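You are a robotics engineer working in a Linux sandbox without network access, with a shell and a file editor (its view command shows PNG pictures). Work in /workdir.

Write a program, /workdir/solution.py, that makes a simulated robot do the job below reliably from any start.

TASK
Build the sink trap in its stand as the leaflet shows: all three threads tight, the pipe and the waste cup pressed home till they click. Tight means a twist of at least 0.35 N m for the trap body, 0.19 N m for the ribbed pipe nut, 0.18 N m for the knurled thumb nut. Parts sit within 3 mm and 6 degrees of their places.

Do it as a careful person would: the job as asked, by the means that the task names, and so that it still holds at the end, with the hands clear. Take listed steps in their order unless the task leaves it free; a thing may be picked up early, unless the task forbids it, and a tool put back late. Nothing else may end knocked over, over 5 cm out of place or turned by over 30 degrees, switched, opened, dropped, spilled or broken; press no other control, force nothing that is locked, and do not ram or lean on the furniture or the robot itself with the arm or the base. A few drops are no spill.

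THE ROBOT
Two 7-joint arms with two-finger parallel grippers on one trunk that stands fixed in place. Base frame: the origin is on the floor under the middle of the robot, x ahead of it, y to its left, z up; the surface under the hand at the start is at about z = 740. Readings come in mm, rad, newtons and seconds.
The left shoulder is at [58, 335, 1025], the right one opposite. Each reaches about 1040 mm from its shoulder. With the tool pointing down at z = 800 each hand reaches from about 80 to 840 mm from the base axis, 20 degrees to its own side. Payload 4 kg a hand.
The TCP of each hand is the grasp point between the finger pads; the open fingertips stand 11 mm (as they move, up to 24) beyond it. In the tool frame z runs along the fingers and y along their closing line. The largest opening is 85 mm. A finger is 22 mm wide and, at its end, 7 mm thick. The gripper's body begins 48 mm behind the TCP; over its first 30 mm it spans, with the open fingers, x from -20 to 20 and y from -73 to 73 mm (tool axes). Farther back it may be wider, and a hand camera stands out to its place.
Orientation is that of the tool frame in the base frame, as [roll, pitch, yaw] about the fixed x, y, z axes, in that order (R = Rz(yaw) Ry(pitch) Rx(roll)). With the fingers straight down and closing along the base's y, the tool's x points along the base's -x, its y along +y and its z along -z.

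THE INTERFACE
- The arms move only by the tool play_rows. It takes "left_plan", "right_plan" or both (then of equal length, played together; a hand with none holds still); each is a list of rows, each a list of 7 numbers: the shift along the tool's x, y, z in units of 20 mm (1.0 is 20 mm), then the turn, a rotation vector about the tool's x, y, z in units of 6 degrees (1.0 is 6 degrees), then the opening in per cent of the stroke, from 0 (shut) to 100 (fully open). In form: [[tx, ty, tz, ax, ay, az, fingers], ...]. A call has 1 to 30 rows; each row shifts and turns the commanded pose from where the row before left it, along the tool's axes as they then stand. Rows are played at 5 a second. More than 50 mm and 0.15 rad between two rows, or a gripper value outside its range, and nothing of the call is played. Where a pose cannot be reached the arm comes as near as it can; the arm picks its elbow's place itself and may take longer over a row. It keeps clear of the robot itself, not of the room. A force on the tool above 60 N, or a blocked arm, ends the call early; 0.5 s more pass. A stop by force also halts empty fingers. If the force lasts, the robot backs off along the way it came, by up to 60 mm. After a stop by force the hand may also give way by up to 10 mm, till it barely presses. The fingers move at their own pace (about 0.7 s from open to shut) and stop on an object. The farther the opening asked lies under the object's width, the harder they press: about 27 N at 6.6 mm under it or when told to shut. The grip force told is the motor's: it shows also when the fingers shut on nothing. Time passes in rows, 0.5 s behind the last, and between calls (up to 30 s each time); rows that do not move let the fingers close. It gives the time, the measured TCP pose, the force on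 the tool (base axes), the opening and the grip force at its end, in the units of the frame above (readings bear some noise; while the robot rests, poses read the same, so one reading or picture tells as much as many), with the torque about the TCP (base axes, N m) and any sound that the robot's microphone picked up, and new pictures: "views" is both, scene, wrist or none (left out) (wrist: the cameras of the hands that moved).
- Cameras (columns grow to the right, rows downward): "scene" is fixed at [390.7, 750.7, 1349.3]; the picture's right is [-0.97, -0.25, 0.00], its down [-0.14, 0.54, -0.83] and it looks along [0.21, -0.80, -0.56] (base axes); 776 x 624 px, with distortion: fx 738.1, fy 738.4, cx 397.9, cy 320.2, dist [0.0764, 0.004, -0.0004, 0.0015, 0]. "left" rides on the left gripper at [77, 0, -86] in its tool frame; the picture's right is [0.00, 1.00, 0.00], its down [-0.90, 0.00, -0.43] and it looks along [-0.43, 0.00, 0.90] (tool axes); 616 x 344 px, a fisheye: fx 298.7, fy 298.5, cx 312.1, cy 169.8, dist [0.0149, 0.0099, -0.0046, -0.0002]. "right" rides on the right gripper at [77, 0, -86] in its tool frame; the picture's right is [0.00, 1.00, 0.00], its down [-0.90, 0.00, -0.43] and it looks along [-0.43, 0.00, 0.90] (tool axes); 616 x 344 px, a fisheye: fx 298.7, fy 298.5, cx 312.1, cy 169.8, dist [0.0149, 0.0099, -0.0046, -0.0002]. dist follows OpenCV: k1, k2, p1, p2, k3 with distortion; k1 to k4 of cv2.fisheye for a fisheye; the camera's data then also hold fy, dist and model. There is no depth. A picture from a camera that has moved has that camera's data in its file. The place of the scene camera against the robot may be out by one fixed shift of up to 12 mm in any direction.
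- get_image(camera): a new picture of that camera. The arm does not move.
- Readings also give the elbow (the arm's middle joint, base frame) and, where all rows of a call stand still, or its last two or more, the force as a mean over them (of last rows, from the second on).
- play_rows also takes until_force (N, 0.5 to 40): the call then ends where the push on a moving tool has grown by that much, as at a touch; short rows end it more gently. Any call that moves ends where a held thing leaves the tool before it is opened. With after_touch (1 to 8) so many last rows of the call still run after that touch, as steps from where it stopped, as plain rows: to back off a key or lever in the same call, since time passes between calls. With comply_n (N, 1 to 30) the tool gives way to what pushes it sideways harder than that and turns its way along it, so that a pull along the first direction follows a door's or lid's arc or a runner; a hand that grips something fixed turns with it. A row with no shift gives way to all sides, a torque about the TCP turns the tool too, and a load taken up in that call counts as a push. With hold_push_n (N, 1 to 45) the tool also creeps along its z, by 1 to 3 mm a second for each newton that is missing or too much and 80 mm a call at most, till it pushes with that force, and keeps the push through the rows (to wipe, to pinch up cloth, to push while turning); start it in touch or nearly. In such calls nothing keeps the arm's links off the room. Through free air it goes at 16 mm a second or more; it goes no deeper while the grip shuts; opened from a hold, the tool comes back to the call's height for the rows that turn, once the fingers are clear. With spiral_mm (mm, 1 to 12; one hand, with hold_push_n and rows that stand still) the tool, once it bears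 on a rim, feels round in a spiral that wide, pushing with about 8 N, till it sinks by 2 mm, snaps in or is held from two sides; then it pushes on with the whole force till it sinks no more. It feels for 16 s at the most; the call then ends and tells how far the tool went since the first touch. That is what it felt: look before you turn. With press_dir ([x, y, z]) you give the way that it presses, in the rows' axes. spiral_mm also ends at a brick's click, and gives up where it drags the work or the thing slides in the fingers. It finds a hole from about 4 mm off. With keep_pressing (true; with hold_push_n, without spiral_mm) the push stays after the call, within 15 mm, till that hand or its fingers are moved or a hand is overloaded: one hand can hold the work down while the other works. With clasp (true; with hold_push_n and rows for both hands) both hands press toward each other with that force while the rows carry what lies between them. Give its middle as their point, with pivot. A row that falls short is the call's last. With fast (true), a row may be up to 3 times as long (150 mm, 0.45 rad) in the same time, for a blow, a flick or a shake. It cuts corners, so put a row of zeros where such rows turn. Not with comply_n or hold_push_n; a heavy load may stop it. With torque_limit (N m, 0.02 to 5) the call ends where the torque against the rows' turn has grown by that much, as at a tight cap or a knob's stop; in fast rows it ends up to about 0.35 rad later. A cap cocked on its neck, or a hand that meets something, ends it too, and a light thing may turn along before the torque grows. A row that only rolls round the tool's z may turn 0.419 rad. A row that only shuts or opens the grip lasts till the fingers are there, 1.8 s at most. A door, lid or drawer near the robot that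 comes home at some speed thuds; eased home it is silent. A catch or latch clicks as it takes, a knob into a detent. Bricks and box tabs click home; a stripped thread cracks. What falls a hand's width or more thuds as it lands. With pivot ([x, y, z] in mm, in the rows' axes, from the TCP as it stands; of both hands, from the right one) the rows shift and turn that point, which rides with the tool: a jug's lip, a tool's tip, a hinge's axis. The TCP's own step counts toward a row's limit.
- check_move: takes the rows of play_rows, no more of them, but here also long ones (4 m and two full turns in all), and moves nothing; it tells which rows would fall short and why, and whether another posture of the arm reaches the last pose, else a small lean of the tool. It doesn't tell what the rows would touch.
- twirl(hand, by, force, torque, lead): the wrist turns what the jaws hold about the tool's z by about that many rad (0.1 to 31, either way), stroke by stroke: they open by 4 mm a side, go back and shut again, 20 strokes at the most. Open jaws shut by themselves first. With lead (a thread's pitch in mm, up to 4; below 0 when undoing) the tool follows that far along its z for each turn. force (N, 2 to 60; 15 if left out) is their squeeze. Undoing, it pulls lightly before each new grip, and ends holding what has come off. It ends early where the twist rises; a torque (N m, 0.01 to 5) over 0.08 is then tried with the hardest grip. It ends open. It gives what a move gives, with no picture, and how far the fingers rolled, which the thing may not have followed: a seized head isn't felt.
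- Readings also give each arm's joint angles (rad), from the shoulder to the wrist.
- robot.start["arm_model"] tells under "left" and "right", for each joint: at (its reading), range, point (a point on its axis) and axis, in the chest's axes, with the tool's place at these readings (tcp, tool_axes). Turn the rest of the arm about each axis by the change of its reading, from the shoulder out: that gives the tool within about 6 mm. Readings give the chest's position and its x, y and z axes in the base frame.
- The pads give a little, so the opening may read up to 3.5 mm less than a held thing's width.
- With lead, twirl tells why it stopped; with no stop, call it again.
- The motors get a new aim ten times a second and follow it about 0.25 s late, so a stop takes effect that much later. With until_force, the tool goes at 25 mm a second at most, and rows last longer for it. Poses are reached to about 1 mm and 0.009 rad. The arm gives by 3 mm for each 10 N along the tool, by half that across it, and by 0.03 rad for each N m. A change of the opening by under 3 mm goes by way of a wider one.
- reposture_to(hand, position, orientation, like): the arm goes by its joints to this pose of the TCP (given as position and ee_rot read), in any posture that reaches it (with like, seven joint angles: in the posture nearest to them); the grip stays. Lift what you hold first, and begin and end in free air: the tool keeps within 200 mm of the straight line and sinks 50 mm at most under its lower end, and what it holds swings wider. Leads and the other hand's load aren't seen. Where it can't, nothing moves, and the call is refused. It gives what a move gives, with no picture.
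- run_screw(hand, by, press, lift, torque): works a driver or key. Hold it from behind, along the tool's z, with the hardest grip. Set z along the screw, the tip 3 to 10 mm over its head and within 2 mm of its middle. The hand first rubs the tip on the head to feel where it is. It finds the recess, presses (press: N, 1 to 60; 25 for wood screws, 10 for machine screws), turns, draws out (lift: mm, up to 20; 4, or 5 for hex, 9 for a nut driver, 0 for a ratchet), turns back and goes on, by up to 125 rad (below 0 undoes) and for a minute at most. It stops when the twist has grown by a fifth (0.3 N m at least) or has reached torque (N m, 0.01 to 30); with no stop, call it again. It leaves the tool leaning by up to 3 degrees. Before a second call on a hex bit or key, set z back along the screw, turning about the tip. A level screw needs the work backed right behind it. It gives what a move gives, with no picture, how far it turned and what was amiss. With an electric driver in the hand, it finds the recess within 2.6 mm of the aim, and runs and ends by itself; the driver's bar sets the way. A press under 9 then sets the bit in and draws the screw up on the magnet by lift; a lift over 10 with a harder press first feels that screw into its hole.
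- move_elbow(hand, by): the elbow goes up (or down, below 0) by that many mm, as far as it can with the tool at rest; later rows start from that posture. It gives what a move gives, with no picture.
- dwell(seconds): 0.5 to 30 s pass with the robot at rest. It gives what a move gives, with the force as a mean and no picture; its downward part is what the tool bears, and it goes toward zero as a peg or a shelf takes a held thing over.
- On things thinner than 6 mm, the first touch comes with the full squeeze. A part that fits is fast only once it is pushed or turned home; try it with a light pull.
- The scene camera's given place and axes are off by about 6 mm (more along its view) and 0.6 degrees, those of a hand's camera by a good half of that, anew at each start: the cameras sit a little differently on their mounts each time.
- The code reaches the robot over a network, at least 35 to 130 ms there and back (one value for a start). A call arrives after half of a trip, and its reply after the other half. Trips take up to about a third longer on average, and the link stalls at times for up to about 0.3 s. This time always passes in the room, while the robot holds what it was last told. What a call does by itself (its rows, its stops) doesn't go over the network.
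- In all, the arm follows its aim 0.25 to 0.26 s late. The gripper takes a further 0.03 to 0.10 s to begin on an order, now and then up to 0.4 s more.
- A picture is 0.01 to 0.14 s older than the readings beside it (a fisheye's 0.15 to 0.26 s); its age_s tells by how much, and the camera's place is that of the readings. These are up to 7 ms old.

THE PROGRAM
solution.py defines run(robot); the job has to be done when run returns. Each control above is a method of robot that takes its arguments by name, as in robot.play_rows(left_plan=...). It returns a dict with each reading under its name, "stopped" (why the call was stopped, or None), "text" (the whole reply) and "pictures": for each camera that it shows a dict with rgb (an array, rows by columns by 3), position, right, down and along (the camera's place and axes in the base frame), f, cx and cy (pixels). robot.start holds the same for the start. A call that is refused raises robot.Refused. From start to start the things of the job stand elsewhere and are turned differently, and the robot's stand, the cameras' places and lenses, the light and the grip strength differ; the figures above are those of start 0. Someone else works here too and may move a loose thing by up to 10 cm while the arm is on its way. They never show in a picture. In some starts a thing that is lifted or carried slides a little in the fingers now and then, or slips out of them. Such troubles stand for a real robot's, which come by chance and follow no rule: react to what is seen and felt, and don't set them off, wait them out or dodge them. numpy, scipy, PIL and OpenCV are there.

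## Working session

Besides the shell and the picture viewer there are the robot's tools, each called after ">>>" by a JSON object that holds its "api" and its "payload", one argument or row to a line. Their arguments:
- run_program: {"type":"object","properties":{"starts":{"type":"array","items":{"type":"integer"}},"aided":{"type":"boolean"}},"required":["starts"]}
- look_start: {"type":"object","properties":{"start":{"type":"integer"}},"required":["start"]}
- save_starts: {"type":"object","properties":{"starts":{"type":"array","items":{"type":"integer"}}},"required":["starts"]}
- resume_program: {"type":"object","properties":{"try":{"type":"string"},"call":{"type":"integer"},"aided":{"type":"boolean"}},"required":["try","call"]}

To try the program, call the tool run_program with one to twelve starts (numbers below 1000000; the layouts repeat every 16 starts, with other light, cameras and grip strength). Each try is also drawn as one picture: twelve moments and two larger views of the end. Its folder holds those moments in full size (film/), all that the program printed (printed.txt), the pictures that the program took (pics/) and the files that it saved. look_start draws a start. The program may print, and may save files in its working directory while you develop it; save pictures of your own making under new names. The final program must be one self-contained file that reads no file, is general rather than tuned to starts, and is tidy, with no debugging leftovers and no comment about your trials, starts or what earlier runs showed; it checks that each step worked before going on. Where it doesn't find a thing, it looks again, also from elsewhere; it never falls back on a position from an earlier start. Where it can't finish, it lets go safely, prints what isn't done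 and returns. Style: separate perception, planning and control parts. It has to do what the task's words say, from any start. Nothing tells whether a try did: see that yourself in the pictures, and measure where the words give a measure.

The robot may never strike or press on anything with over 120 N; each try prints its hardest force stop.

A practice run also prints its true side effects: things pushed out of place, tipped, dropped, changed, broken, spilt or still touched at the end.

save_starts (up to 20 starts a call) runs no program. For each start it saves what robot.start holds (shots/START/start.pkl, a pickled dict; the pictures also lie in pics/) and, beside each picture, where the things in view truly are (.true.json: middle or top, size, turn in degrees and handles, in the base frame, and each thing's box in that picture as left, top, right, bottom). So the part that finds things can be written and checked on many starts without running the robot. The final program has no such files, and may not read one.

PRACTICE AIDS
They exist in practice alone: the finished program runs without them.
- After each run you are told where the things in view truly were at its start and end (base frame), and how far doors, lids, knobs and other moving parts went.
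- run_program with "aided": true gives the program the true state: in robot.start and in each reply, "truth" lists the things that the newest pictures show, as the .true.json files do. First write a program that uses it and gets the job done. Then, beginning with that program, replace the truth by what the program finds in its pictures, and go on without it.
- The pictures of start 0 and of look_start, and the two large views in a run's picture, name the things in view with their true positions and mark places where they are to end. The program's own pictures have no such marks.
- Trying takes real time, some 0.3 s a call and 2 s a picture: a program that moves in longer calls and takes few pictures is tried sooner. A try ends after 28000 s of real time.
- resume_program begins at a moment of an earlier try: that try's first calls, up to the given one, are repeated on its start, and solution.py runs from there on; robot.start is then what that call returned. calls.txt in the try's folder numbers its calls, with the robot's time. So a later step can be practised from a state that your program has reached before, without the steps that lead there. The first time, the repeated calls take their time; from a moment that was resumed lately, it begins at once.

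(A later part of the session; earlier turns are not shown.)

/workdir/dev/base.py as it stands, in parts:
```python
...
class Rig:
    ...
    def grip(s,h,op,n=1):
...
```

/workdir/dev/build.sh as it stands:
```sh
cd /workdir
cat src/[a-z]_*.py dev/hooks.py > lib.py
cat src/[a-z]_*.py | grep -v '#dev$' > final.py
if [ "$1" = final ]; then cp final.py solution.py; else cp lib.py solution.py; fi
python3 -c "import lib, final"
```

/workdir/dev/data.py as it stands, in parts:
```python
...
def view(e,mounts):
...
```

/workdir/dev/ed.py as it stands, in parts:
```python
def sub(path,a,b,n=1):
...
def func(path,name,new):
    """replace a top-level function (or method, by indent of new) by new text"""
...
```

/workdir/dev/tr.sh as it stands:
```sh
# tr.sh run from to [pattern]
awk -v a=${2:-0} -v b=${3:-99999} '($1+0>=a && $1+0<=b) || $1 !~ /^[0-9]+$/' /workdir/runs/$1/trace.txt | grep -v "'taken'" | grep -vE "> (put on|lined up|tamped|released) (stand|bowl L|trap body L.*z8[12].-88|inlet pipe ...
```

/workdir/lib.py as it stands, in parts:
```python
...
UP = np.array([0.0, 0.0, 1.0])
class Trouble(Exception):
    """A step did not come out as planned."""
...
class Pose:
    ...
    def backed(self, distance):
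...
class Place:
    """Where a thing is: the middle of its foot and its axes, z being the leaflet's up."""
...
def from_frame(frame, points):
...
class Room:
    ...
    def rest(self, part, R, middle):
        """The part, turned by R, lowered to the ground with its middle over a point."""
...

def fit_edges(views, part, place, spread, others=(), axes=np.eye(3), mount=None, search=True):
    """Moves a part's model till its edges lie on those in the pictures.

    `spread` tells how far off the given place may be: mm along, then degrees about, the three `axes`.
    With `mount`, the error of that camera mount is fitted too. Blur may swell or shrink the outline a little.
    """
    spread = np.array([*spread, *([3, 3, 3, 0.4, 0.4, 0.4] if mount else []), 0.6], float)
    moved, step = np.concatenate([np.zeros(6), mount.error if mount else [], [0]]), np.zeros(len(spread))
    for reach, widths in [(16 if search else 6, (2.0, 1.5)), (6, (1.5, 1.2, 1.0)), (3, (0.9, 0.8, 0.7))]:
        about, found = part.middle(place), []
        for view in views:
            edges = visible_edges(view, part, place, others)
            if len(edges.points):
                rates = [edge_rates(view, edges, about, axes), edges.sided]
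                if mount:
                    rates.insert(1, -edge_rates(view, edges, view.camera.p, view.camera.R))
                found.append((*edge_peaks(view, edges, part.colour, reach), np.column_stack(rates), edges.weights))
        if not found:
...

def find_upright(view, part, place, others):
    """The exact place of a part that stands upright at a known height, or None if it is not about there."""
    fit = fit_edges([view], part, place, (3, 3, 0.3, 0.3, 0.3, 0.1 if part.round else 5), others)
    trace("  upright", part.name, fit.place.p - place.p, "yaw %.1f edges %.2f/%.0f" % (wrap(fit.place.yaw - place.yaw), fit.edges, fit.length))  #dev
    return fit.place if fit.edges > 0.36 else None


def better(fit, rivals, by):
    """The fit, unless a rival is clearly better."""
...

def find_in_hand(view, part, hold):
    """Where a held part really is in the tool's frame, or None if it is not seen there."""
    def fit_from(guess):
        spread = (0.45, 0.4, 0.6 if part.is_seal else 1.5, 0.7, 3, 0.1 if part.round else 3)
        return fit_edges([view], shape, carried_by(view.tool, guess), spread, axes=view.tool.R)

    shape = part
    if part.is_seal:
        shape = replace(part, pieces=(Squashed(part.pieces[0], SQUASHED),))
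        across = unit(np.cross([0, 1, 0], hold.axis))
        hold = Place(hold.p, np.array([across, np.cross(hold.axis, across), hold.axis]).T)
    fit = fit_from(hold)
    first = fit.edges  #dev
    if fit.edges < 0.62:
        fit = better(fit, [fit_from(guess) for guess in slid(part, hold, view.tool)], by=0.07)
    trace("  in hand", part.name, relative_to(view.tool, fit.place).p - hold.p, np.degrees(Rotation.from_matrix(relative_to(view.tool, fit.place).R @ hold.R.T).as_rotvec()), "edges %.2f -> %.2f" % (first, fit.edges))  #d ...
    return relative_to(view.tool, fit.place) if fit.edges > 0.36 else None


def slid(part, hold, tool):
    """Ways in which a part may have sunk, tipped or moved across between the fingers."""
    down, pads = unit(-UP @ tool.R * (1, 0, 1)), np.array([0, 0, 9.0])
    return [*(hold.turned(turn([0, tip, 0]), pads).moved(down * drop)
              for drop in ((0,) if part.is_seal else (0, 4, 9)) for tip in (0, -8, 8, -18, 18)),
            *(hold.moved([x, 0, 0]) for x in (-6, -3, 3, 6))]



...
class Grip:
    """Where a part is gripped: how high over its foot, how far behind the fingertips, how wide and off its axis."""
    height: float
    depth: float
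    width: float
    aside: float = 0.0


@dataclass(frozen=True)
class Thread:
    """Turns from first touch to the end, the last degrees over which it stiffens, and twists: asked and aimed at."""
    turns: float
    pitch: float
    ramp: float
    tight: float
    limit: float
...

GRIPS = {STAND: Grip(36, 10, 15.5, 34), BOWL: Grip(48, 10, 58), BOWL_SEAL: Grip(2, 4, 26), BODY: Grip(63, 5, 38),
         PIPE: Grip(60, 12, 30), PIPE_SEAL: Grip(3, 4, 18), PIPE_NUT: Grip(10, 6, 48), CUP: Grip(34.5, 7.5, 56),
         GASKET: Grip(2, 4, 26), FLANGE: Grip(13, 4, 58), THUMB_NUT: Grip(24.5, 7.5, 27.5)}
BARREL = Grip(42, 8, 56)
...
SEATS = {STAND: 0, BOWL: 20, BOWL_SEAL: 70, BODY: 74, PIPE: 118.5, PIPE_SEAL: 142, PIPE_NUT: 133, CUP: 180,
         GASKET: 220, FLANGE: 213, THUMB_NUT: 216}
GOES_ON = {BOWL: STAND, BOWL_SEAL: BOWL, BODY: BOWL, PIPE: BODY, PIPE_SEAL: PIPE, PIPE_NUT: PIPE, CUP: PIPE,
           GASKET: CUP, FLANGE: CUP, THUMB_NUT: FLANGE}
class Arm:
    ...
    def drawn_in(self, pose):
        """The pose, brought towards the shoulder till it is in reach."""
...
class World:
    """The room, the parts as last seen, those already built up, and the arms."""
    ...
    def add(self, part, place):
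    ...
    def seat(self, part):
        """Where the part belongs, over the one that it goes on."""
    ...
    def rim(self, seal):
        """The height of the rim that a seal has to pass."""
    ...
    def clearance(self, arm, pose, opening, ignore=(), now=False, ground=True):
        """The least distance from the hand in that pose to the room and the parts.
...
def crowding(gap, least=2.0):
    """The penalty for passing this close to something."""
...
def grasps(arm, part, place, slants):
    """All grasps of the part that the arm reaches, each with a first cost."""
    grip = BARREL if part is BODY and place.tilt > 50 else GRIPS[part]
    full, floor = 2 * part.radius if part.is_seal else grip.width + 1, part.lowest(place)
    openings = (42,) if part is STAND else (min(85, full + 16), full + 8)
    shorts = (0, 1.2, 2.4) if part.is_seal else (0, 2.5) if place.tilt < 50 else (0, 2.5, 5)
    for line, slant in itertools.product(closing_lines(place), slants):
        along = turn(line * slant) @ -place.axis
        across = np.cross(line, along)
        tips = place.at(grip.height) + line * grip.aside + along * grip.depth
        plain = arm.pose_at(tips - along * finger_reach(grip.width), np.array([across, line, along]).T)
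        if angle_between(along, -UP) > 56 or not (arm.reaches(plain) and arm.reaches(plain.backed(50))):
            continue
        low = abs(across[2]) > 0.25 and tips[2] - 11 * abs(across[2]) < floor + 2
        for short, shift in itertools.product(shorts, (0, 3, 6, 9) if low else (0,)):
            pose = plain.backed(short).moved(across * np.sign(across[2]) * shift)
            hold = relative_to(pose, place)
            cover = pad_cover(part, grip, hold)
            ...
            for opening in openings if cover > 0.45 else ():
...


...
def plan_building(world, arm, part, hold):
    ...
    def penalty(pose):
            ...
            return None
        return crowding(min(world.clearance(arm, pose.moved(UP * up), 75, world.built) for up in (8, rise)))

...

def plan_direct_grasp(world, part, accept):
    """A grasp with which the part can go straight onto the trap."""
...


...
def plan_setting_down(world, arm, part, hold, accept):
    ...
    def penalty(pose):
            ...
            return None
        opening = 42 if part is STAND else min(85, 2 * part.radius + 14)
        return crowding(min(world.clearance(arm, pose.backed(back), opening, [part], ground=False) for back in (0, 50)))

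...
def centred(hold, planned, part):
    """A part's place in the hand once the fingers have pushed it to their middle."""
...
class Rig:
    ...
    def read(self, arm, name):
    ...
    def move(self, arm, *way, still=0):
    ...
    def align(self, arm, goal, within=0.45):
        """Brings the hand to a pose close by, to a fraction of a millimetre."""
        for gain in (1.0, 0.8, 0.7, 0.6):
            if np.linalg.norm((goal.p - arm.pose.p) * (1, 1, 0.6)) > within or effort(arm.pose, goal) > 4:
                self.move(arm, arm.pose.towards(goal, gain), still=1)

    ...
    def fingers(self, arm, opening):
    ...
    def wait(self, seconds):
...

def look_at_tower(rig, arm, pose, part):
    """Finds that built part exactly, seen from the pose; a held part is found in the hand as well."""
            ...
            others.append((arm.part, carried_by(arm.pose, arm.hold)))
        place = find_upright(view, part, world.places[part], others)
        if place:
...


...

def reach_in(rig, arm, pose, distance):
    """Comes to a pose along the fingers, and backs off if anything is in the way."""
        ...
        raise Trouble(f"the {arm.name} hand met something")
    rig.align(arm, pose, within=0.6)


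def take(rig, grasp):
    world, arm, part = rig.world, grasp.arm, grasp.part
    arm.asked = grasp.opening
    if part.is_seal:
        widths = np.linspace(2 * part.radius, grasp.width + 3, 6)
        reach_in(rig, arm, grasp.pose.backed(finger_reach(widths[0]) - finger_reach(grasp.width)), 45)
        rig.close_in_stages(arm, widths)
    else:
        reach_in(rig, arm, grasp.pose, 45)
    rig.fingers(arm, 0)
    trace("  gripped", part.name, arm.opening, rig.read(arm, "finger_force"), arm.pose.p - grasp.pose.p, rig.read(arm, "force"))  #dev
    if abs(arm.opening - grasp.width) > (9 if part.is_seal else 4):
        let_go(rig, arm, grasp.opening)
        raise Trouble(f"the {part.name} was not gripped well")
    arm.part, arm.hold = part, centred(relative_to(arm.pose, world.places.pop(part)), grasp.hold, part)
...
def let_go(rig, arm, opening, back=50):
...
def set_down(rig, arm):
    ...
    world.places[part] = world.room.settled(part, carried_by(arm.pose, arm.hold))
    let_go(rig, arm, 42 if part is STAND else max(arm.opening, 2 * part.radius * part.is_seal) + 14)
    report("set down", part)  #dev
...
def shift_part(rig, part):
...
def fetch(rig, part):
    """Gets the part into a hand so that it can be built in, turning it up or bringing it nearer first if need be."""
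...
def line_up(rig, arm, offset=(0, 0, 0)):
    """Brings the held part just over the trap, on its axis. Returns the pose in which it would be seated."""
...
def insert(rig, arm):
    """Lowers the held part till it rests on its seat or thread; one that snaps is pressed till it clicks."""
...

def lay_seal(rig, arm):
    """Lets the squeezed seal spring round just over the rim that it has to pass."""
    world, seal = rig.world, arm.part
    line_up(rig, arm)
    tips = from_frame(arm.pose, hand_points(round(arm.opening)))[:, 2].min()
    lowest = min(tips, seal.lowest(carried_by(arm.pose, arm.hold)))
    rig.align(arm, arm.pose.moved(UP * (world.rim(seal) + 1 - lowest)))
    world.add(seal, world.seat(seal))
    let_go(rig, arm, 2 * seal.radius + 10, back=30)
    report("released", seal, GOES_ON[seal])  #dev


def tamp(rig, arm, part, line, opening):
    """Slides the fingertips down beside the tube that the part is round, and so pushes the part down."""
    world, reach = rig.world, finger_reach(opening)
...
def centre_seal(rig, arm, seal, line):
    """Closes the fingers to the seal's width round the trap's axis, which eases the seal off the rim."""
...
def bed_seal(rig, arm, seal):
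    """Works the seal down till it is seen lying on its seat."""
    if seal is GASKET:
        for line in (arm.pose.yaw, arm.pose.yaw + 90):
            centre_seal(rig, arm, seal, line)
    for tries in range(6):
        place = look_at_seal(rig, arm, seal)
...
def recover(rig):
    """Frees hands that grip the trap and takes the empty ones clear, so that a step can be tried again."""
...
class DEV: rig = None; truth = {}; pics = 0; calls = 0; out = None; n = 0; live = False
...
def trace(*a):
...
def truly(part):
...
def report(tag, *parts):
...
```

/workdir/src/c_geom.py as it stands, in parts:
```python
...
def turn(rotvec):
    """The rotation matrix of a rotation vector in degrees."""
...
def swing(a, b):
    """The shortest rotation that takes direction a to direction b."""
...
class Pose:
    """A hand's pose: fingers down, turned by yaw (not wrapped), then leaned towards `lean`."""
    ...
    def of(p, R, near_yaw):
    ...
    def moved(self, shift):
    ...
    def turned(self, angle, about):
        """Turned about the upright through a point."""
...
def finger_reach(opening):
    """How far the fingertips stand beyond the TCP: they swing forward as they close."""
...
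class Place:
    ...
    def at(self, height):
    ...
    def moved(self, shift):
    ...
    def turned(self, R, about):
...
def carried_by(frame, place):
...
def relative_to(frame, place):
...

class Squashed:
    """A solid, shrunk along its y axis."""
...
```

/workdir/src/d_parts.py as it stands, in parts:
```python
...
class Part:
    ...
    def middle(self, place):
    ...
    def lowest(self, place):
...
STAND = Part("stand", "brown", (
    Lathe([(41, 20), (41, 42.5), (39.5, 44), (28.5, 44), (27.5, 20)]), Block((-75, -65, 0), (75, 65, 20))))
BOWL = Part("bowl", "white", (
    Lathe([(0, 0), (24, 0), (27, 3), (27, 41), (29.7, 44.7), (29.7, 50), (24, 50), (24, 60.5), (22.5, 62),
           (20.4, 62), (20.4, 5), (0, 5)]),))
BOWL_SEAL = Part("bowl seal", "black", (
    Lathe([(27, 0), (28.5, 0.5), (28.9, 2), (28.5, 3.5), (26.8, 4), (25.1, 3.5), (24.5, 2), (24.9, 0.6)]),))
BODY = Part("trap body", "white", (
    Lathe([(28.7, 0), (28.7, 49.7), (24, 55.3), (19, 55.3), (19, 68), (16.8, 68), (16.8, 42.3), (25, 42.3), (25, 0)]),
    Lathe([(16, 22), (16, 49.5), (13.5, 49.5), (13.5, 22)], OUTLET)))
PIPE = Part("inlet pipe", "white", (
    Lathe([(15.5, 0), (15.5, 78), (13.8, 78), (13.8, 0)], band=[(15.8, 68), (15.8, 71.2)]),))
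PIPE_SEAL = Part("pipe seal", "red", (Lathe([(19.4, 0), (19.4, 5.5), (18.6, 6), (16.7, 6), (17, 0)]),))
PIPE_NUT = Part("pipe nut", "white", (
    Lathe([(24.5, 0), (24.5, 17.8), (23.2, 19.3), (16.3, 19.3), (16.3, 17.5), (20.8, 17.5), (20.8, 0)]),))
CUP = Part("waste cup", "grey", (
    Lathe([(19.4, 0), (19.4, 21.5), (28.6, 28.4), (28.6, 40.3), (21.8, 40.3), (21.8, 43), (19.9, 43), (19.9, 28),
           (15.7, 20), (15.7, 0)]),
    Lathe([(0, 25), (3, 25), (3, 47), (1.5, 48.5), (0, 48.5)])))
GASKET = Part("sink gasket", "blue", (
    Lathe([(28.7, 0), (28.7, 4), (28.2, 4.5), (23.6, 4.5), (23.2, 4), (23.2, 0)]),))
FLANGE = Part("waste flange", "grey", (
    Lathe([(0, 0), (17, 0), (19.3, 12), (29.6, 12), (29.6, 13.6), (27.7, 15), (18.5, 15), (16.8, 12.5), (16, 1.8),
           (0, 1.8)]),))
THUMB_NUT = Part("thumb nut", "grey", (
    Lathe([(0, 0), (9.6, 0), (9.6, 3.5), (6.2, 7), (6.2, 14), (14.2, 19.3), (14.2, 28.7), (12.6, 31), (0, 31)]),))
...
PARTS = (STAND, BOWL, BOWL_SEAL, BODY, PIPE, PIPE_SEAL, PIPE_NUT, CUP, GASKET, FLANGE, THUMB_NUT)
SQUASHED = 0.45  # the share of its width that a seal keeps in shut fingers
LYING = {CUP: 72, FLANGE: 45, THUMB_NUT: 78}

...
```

View /workdir/w/r1.png

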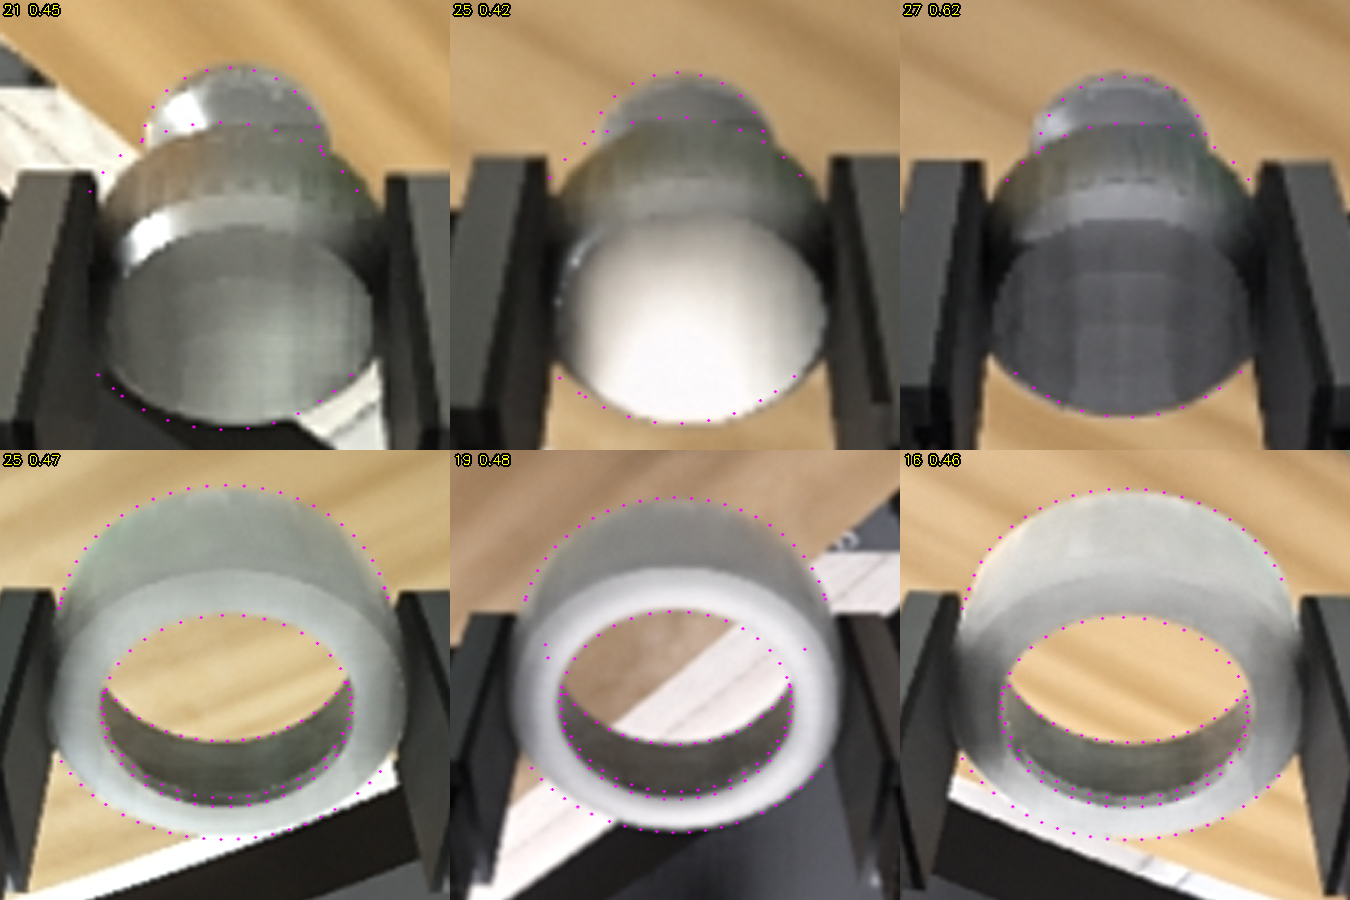

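```bash
cd /workdir && for s in 30 16 23 25 21; do echo "== $s"; W=170 sh dev/tr.sh 034_start$s 0 9999 "(released|centred|tamped) pipe seal|tamp pipe seal" | sed -E 's/L\([^)]*\) err//' | cut -d' ' -f4-; done; cat dev/fake.py | head -70; cat dev/ed.py
```

```text
== 30
> released pipe seal  [-0. -0.1 -48.] T(529 -1 z930-950 t19 y-59)
> centred pipe seal  [-0. -0.1 -48.] T(529 -1 z930-950 t20 y-59)
tamp pipe seal 0.0 [-1.4 -0.4 5.2] 33.3
> tamped pipe seal  [-0. -2.1 0.] T(529 1 z889-895 t0 y-62)
== 16
> released pipe seal  [1.1 -1. -48.] T(562 1 z930-950 t17 y-59)
> centred pipe seal  [1.1 -1. -48.] T(562 1 z930-950 t18 y-59)
tamp pipe seal 0.0 [-1.1 -0.2 6.5] 33.2
> tamped pipe seal  [2.1 1. 0.] T(561 -1 z889-895 t0 y-62)
== 23
> released pipe seal  [0.9 2.4 -48.] T(428 -120 z923-943 t18 y-60)
> centred pipe seal  [0.9 2.4 -48.] T(428 -120 z923-942 t17 y-60)
tamp pipe seal 45.1 [0. -0.7 -1.] 33.9
> tamped pipe seal  [0.9 2.4 -48.] T(428 -120 z923-943 t18 y-60)
> centred pipe seal  [0.9 1.4 -48.] T(428 -119 z924-942 t14 y-60)
tamp pipe seal 45.0 [-0.3 -0.3 0.8] 34.4
> tamped pipe seal  [0.9 1.4 -47.] T(428 -119 z922-941 t14 y-59)
> centred pipe seal  [0.9 1.4 -47.] T(428 -119 z922-941 t14 y-59)
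tamp pipe seal 0.2 [-1.1 0.5 0.7] 33.1
> tamped pipe seal  [1.9 2.4 0.] T(427 -120 z882-888 t0 y-70)
== 25
> released pipe seal  [0.7 0. -48.] T(560 -45 z928-952 t22 y-60)
> centred pipe seal  [0.7 1. -48.] T(560 -46 z928-952 t23 y-60)
tamp pipe seal 47.5 [-0.2 -0.8 0.5] 32.7
> tamped pipe seal  [0.7 -1. 0.] T(560 -44 z889-895 t0 y-59)
== 21
> released pipe seal  [-0.2 -0.6 -48.] T(426 44 z922-945 t20 y-49)
> centred pipe seal  [-0.2 -0.6 -48.] T(426 44 z922-945 t20 y-49)
tamp pipe seal 0.2 [-0.7 0. 5.2] 32.8
> tamped pipe seal  [0.8 -0.6 0.] T(425 44 z882-888 t0 y-48)
"""kinematic dry run: planner + job logic with true places"""
import sys,time,pickle,glob,json; sys.path[:0]=['/workdir','/workdir/dev','/workdir/w']
import lib; from lib import *
from lay import layout
def true_places(s):
    T=layout(s); B=np.array(T['pipe seal']['centre'][:2])-[90,-150]
    if 'green drying board' in T: B=np.array(T['green drying board']['centre'][:2])
    room=Room(B,Place(np.array([B[0]+185,B[1],740.]),turn([0,-60,0]))); P={}
    for part,n in TRUE_NAMES.items():
        if n not in T: print('not in truth',n); t=dict(centre=[500,-450,760],yaw=0,tilt=0)
        else: t=T[n]
        c=np.array(t['centre'],float)
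        if part is BODY: c=c-heading(t['yaw'])*10.5
        R=turn(UP*t['yaw'])@turn([0,t['tilt'],0])
        if 2<t['tilt']<30: R=turn([0,-t['tilt'],0])@turn(UP*t['yaw'])
        P[part]=room.rest(part,R,c)
    return room,P
class Fake:
    class Refused(Exception): pass
    def __init__(s,n):
        s.t=0; s.pose={a.name:a.home for a in World().arms}; s.op={'left':85,'right':85}; s.start=s.reply(); s.turned={}
    def reply(s,stopped=None,text=''):
        r=dict(time=s.t,stopped=stopped,text=text)
        for a in World().arms if not hasattr(s,'arms') else s.arms:
            P=s.pose[a.name]; h=a.name
            r.update({h+'_position':P.p,h+'_ee_rot':Rotation.from_matrix(P.R).as_euler('xyz'),h+'_opening':s.op[h],h+'_joint angles':[0]*6+[np.radians(180-a.twist(P))],h+'_elbow':a.shoulder+UP*420,h+'_force':[0,0,0],h+'_moment':[0,0,0],h+'_finger_force':0})
        return r
    def play_rows(s,**k):
        w=DEV.rig.world; s.arms=w.arms; text=''; stopped=None
        for a in w.arms:
            rows=k.get(a.name+'_plan')
            if not rows: continue
            n=len(rows); assert n<=30
            for r in rows:
                P=s.pose[a.name]; r=np.array(r); ang=np.linalg.norm(r[3:6])*6
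                assert np.linalg.norm(r[:3])<=2.5 and (ang<8.59 or np.linalg.norm(r[3:5])<1e-6 and ang<24),r
                Q=Pose.of(P.p+P.R@r[:3]*20,P.R@turn(r[3:6]*6),P.yaw)
                if k.get('until_force') and a.part and a.part in GOES_ON and GOES_ON[a.part] in w.built and np.linalg.norm((w.seat(a.part).p-carried_by(Q,a.hold).p)[:2])<8:
                    if carried_by(Q,a.hold).p[2]<w.seat(a.part).p[2]+(THREADS[a.part].travel if a.part in THREADS else 0)-1: stopped='asked'; text='heard: snap'; break
                s.pose[a.name]=Q
                if not 250<a.stretch(Q)<738 or not 5<a.twist(Q)<355: print('   OUT OF REACH',a.name,Q,a.stretch(Q),a.twist(Q))
                if not k.get('until_force') and np.linalg.norm(r[:3])>.6:
                    g=w.clearance(a,Q,s.op[a.name],now=True)
                    if g<0: print('   HIT',a.name,Q,round(g,1),a.part and a.part.name,[f.name for f in traceback.extract_stack()[-7:-3]])
            op=rows[-1][6]*.85
            if op==0 and s.op[a.name]>0 and not a.part and n==1 and not np.any(np.abs(rows[0][:6])>1e-6) and 'fingers' in [x.name for x in traceback.extract_stack()]:
                f=sys._getframe()
                while not any(x in f.f_locals for x in('grasp','grip')) and f.f_code.co_name!='hold_tower': f=f.f_back
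                L=f.f_locals; op=(L.get('grasp') or L.get('grip') or GRIPS[L['part']]).width
            s.op[a.name]=op or s.op[a.name]
        if k.get('torque_limit') and len(rows)>=15 and abs(rows[0][5])<.6: stopped='asked'
        s.t+=n*.2+.7
        return s.reply(stopped,text)
    def check_move(s,**k): return dict(text='ok')
    def dwell(s,seconds): s.t+=seconds; return s.reply()
    def move_elbow(s,**k): return s.reply()
    def reposture_to(s,**k):
        a=getattr(DEV.rig.world,k['hand']); s.pose[a.name]=a.pose_at(np.array(k['position']),Rotation.from_euler('xyz',k['orientation']).as_matrix()); s.t+=8; return s.reply()
def dry(n):
    room,P=true_places(n)
    class V:
        def __init__(s,arm): s.mount=arm.mount
    Rig.look=lambda s,arm:V(arm)
    lib.find_room=lambda v:room; lib.refit_room=lambda v,r:r
    lib.find_parts=lambda v,r,parts,k:{p:P[p] for p in parts}
    lib.fit_mount=lambda v,r,s,p,o:p; lib.find_again=lambda v,r,pt,p,o:p; lib.find_in_hand=lambda v,p,h:h
    lib.find_upright=lambda v,pt,p,o:p; cnt=itertools.count()
    lib.find_seal=lambda v,s,p,r,o:p.moved(np.array([2.,-2,4])*(next(cnt)%3<2))
    moved=[]; sd=lib.set_down
    def set_down(rig,arm): moved.append(arm.part.name); sd(rig,arm)
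def sub(path,a,b,n=1):
    path='/workdir/src/'+{'a':'a_head','c':'c_geom','d':'d_parts','e':'e_view','f':'f_find','g':'g_plan','h':'h_control','i':'i_job'}[path]+'.py' if len(path)==1 else path
    s=open(path).read(); assert a in s,(path,a); open(path,'w').write(s.replace(a,b) if n==0 else s.replace(a,b,n))
def func(path,name,new):
    """replace a top-level function (or method, by indent of new) by new text"""
    import re
    path='/workdir/src/'+{'a':'a_head','c':'c_geom','d':'d_parts','e':'e_view','f':'f_find','g':'g_plan','h':'h_control','i':'i_job'}[path]+'.py'
    L=open(path).read().split('\n'); ks=[k for k,l in enumerate(L) if re.match(r'\s*(def|class) %s[(:]'%name,l)]; assert len(ks)==1,(name,ks)
    k=ks[0]; ind=len(L[k])-len(L[k].lstrip()); j=k+1
    while j<len(L) and (not L[j].strip() or len(L[j])-len(L[j].lstrip())>ind): j+=1
    while not L[j-1].strip(): j-=1
    if not new:
        while j<len(L) and not L[j].strip(): j+=1
    L[k:j]=new.strip('\n').split('\n') if new else []
    open(path,'w').write('\n'.join(L))
```

```bash
cd /workdir && cp -r src w/src_034 && python3 - <<'EOF'
import sys; sys.path.insert(0,'dev')
from ed import *
sub('g','''GRIPS = {STAND: Grip(36, 10, 15.5, 34), BOWL: Grip(48, 10, 58), BOWL_SEAL: Grip(2, 4, 26), BODY: Grip(63, 5, 38),
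         PIPE: Grip(60, 12, 30), PIPE_SEAL: Grip(3, 4, 18), PIPE_NUT: Grip(10, 6, 48), CUP: Grip(34.5, 7.5, 56),
         GASKET: Grip(2, 4, 26), FLANGE: Grip(13, 4, 58), THUMB_NUT: Grip(24.5, 7.5, 27.5)}''',
'''GRIPS = {STAND: Grip(36, 10, 15.5, 34), BOWL: Grip(48, 10, 58), BOWL_SEAL: Grip(2, 1.3, 6.4, 25.7),
         BODY: Grip(63, 5, 38), PIPE: Grip(60, 12, 30), PIPE_SEAL: Grip(4, 1.8, 6.6, 16.1), PIPE_NUT: Grip(10, 6, 48),
         CUP: Grip(34.5, 7.5, 56), GASKET: Grip(2.5, 1.5, 8.7, 24.4), FLANGE: Grip(13, 4, 58),
         THUMB_NUT: Grip(24.5, 7.5, 27.5)}''')
sub('g','''    aside: float = 0.0

''','''    aside: float = 0.0

    @property
    def openings(self):
        """How far the fingers open for it, the roomier first. A wall is pinched with one finger inside the part."""
        if self.aside:
            return (self.width + 26,) if self.width > 10 else (self.width + 6,)
        return min(85, self.width + 17), self.width + 9

''')
sub('g','''    full, floor = 2 * part.radius if part.is_seal else grip.width + 1, part.lowest(place)
    openings = (42,) if part is STAND else (min(85, full + 16), full + 8)
    shorts = (0, 1.2, 2.4) if part.is_seal else''','''    floor, openings = part.lowest(place), grip.openings
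    shorts = (0, 0.6) if part.is_seal else''')
sub('g','''        return crowding(min(world.clearance(arm, pose.moved(UP * up), 75, world.built) for up in (8, rise)))''',
'''        return crowding(min(world.clearance(arm, pose.moved(UP * up), GRIPS[part].openings[0], world.built)
                            for up in (8, rise)))''')
sub('g','''        opening = 42 if part is STAND else min(85, 2 * part.radius + 14)
''','''        opening = GRIPS[part].openings[0]
''')
# fits about a pivot
sub('e','''axes=np.eye(3), mount=None, search=True):''','''axes=np.eye(3), mount=None, search=True, pivot=None):''')
sub('e','''        about, found = part.middle(place), []''','''        about, found = part.middle(place) if pivot is None else pivot, []''')
sub('e','''degrees about, the three `axes`.
''','''degrees about, the three `axes`
    through its middle or the `pivot`.
''')
func('f','find_in_hand','''
def find_in_hand(view, part, hold):
    """Where a held part really is in the tool's frame, or None if it is not seen there."""
    def fit_from(guess):
        spread = (1.0, 0.4, 0.6, 4, 2, 0.1) if part.is_seal else (0.45, 0.4, 1.5, 0.7, 3, 0.1 if part.round else 3)
        return fit_edges([view], part, carried_by(view.tool, guess), spread, axes=view.tool.R, pivot=view.tool.at(pads))

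    pads = finger_reach(view.opening) - (2 if part.is_seal else 8)
    fit = fit_from(hold)
    first = fit.edges  #dev
    if fit.edges < 0.62:
        fit = better(fit, [fit_from(guess) for guess in slid(hold, pads)], by=0.1)
    trace("  in hand", part.name, relative_to(view.tool, fit.place).p - hold.p, np.degrees(Rotation.from_matrix(relative_to(view.tool, fit.place).R @ hold.R.T).as_rotvec()), "edges %.2f -> %.2f" % (first, fit.edges))  #dev
    return relative_to(view.tool, fit.place) if fit.edges > 0.36 else None
''')
func('f','slid','''
def slid(hold, pads):
    """Ways in which a part may have tipped about the pads, or moved along or across them."""
    return [*(hold.turned(turn([0, tip, 0]), UP * pads).moved(UP * drop)
              for drop in (0, -5, 5) for tip in (0, -8, 8, -18, 18)),
            *(hold.moved([x, 0, 0]) for x in (-6, -3, 3, 6))]
''')
func('c','Squashed','')
sub('d','''SQUASHED = 0.45  # the share of its width that a seal keeps in shut fingers
''','')
sub('f','''def find_upright(view, part, place, others):''','''def find_upright(view, part, place, others, within=3):''')
sub('f','''place, (3, 3, 0.3, 0.3, 0.3, 0.1 if part.round else 5), others)''','''place, (within, within, 0.3, 0.3, 0.3, 0.1 if part.round else 5), others)''')
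sub('i','''def look_at_tower(rig, arm, pose, part):''','''def look_at_tower(rig, arm, pose, part, within=3):''')
sub('i','''find_upright(view, part, world.places[part], others)''','''find_upright(view, part, world.places[part], others, within)''')
func('i','take','''
def take(rig, grasp):
    world, arm, part = rig.world, grasp.arm, grasp.part
    arm.asked = grasp.opening
    reach_in(rig, arm, grasp.pose, 45, within=0.4 if part.is_seal else 0.6)
    rig.fingers(arm, 0)
    trace("  gripped", part.name, arm.opening, rig.read(arm, "finger_force"), arm.pose.p - grasp.pose.p, rig.read(arm, "force"))  #dev
    if abs(arm.opening - grasp.width) > (2 if part.is_seal else 4):
        let_go(rig, arm, grasp.opening)
        raise Trouble(f"the {part.name} was not gripped well")
    arm.part, arm.hold = part, centred(relative_to(arm.pose, world.places.pop(part)), grasp.hold, part)
    rig.move(arm, arm.drawn_in(arm.pose.moved(UP * 35)))
    report("lifted", part)  #dev
''')
sub('i','''def reach_in(rig, arm, pose, distance):''','''def reach_in(rig, arm, pose, distance, within=0.6):''')
sub('i','''    rig.align(arm, pose, within=0.6)


def take''','''    rig.align(arm, pose, within)


def take''')
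sub('i','''let_go(rig, arm, 42 if part is STAND else max(arm.opening, 2 * part.radius * part.is_seal) + 14)''','''let_go(rig, arm, GRIPS[part].openings[0])''')
sub('h','''(goal.p - arm.pose.p) * (1, 1, 0.6)) > within''','''(goal.p - arm.pose.p) * (1, 1, 0.8)) > within''')
sub('h','''for gain in (1.0, 0.8, 0.7, 0.6):''','''for gain in (1.0, 0.8, 0.7, 0.6, 0.6):''')
func('i','lay_seal','''
def lay_seal(rig, arm):
    """Lowers the pinched seal round its tube till the inner fingertip is at the rim, and lets it drop."""
    world, seal = rig.world, arm.part
    line_up(rig, arm)
    look_at_tower(rig, arm, arm.pose, GOES_ON[seal], within=0.8)
    low = laying_pose(world, arm, seal)
    rig.align(arm, low.moved(UP * 4.5), within=0.4)
    rig.align(arm, low, within=0.4)
    trace("  low", arm.pose.p - low.p, rig.read(arm, "force"), arm.hold, truly(seal), truly(GOES_ON[seal]))  #dev
    world.add(seal, world.seat(seal))
    let_go(rig, arm, GRIPS[seal].openings[0], back=30)
    report("released", seal, GOES_ON[seal])  #dev
''')
sub('g','''def plan_direct_grasp(''','''def laying_pose(world, arm, seal):
    """Near the hand's pose: the held seal level and on the trap's axis, with the fingertips just over the rim."""
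    R = swing(carried_by(arm.pose, arm.hold).axis, UP) @ arm.pose.R
    pose = Pose.of(world.seat(seal).p - R @ arm.hold.p, R, arm.pose.yaw)
    return pose.moved(UP * (world.rim(seal) + 0.2 - pose.at(finger_reach(arm.opening))[2]))


def plan_direct_grasp(''')
EOF
sed -n '/^class Place/,/^class Lathe/p' src/c_geom.py | head -120
```

```text
class Place:
    """Where a thing is: the middle of its foot and its axes, z being the leaflet's up."""
    p: np.ndarray
    R: np.ndarray = field(default_factory=lambda: np.eye(3))

    @property
    def axis(self):
        return self.R[:, 2]

    @property
    def tilt(self):
        return angle_between(self.axis, UP)

    @property
    def yaw(self):
        return bearing(self.R[:, 0])

    def at(self, height):
        return self.p + self.axis * height

    def moved(self, shift):
        return Place(self.p + shift, self.R)

    def turned(self, R, about):
        return Place(about + R @ (self.p - about), R @ self.R)


def from_frame(frame, points):
    return np.asarray(points, float) @ frame.R.T + frame.p


def into_frame(frame, points):
    return (np.asarray(points, float) - frame.p) @ frame.R


def carried_by(frame, place):
    return Place(from_frame(frame, place.p), frame.R @ place.R)


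def relative_to(frame, place):
    return Place(into_frame(frame, place.p), frame.R.T @ place.R)


class Lathe:
```

```bash
cd /workdir && python3 - <<'EOF'
import sys; sys.path.insert(0,'dev')
from ed import *
sub('f','''        return fit_edges([view], part, carried_by(view.tool, guess), spread, axes=view.tool.R, pivot=view.tool.at(pads))''',
'''        return fit_edges([view], part, carried_by(view.tool, guess), spread, axes=view.tool.R,
                         pivot=from_frame(view.tool, pads))''')
sub('f','pads = finger_reach(view.opening) - (2 if part.is_seal else 8)','pads = UP * (finger_reach(view.opening) - (2 if part.is_seal else 8))')
sub('f','turn([0, tip, 0]), UP * pads)','turn([0, tip, 0]), pads)')
sub('g','pose.at(finger_reach(arm.opening))[2]','pose.backed(-finger_reach(arm.opening)).p[2]')
EOF
cat > dev/x_rings.py <<'EOF'

# ======== ring test on loose parts
def _seat(s, part):
    below = s.places[GOES_ON[part]]
    return Place(np.array([*below.at(GOES_ON[part].height)[:2], below.p[2] + SEATS[part] - SEATS[GOES_ON[part]]]))
World.seat = _seat
def ring_test(rig, seal):
    w, tube = rig.world, GOES_ON[seal]
    w.built = []
    w.site = Place(np.array([900., 900, 747]))
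    pl = w.places[tube]
    if pl.tilt > 2.5 or pl.p[0] > 660 or abs(pl.p[1]) > 260:
        shift_part(rig, tube)
    w.places[tube] = w.room.rest(tube, np.eye(3), tube.middle(w.places[tube]))
    w.built = [tube]
    arm = fetch(rig, seal)
    lay_seal(rig, arm)
    DEV.last = arm
    first = truly(seal)
    rig.wait(1)
    print(seal.name, 'released', truly(seal), 'on', truly(tube))
    try: bed_seal(rig, arm, seal)
    except Trouble as t: print('  ', t)
    print('   end', truly(seal))
    w.built = []
def steps():
    yield "find", take_stock, ()
    for seal in (BOWL_SEAL, GASKET, PIPE_SEAL): yield "ring " + seal.name, ring_test, (seal,)
def attempt(rig, aim, step, arguments):
    for _ in range(1):
        try:
            trace("==", aim); step(rig, *arguments)
        except (Trouble, rig.robot.Refused) as trouble:
            print(f"While trying to {aim}: {trouble}.")
            with suppress(Trouble, rig.robot.Refused): recover(rig)
    return True
EOF
python3 - <<'EOF'
import sys; sys.path.insert(0,'/workdir/dev')
from ed import *
sub('i','''    if seal is GASKET:
        for line in (arm.pose.yaw, arm.pose.yaw + 90):
            centre_seal(rig, arm, seal, line)
''','')
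EOF
sh dev/build.sh && sed -n 70,200p dev/fake.py && OMP_NUM_THREADS=1 python3 dev/fake.py 1 3 2>&1 | tail -20; cat lib.py dev/x_rings.py > solution.py; python3 -c "import solution"
```

```text
    def set_down(rig,arm): moved.append(arm.part.name); sd(rig,arm)
    lib.set_down=set_down
    t=time.process_time(); f=Fake(n); lib._run(f); lib.set_down=sd
    print('== layout',n,'sim %.0f cpu %.0f'%(f.t,time.process_time()-t),'site',DEV.rig.world.site,moved,flush=True)
if __name__=='__main__':
    for n in sys.argv[1:]: dry(int(n))
  File "/workdir/dev/fake.py", line 72, in dry
    t=time.process_time(); f=Fake(n); lib._run(f); lib.set_down=sd
                                      ~~~~~~~~^^^
  File "/workdir/lib.py", line 2143, in run
    while todo and attempt(rig, *todo[0]):
                   ~~~~~~~^^^^^^^^^^^^^^^
  File "/workdir/lib.py", line 2127, in attempt
    step(rig, *arguments)
    ~~~~^^^^^^^^^^^^^^^^^
  File "/workdir/lib.py", line 1935, in put_on
    (lay_seal if part.is_seal else insert)(rig, arm)
    ~~~~~~~~~~~~~~~~~~~~~~~~~~~~~~~~~~~~~~^^^^^^^^^^
  File "/workdir/lib.py", line 1839, in insert
    seated = line_up(rig, arm, offset)
  File "/workdir/lib.py", line 1826, in line_up
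    look_at_tower(rig, arm, pose.moved(UP * (rise + 25) + heading(pose.yaw) * 55), GOES_ON[part])
    ~~~~~~~~~~~~~^^^^^^^^^^^^^^^^^^^^^^^^^^^^^^^^^^^^^^^^^^^^^^^^^^^^^^^^^^^^^^^^^^^^^^^^^^^^^^^^
  File "/workdir/lib.py", line 1661, in look_at_tower
    place = find_upright(view, part, world.places[part], others, within)
TypeError: dry.<locals>.<lambda>() takes 4 positional arguments but 5 were given
```

```bash
cd /workdir && sed -i 's/lib.find_upright=lambda v,pt,p,o:p/lib.find_upright=lambda v,pt,p,*o:p/' dev/fake.py && (OMP_NUM_THREADS=1 python3 dev/fake.py 1 2>&1 | tail -8 & OMP_NUM_THREADS=1 python3 dev/fake.py 3 2>&1 | tail -8; wait)
```

```text
The trap is built.
== layout 3 sim 797 cpu 14 site L([395.   0. 740.] t0.0 y95) ['stand']
The trap is built.
== layout 1 sim 765 cpu 14 site L([560.   0. 747.] t0.0 y105) ['stand']
```

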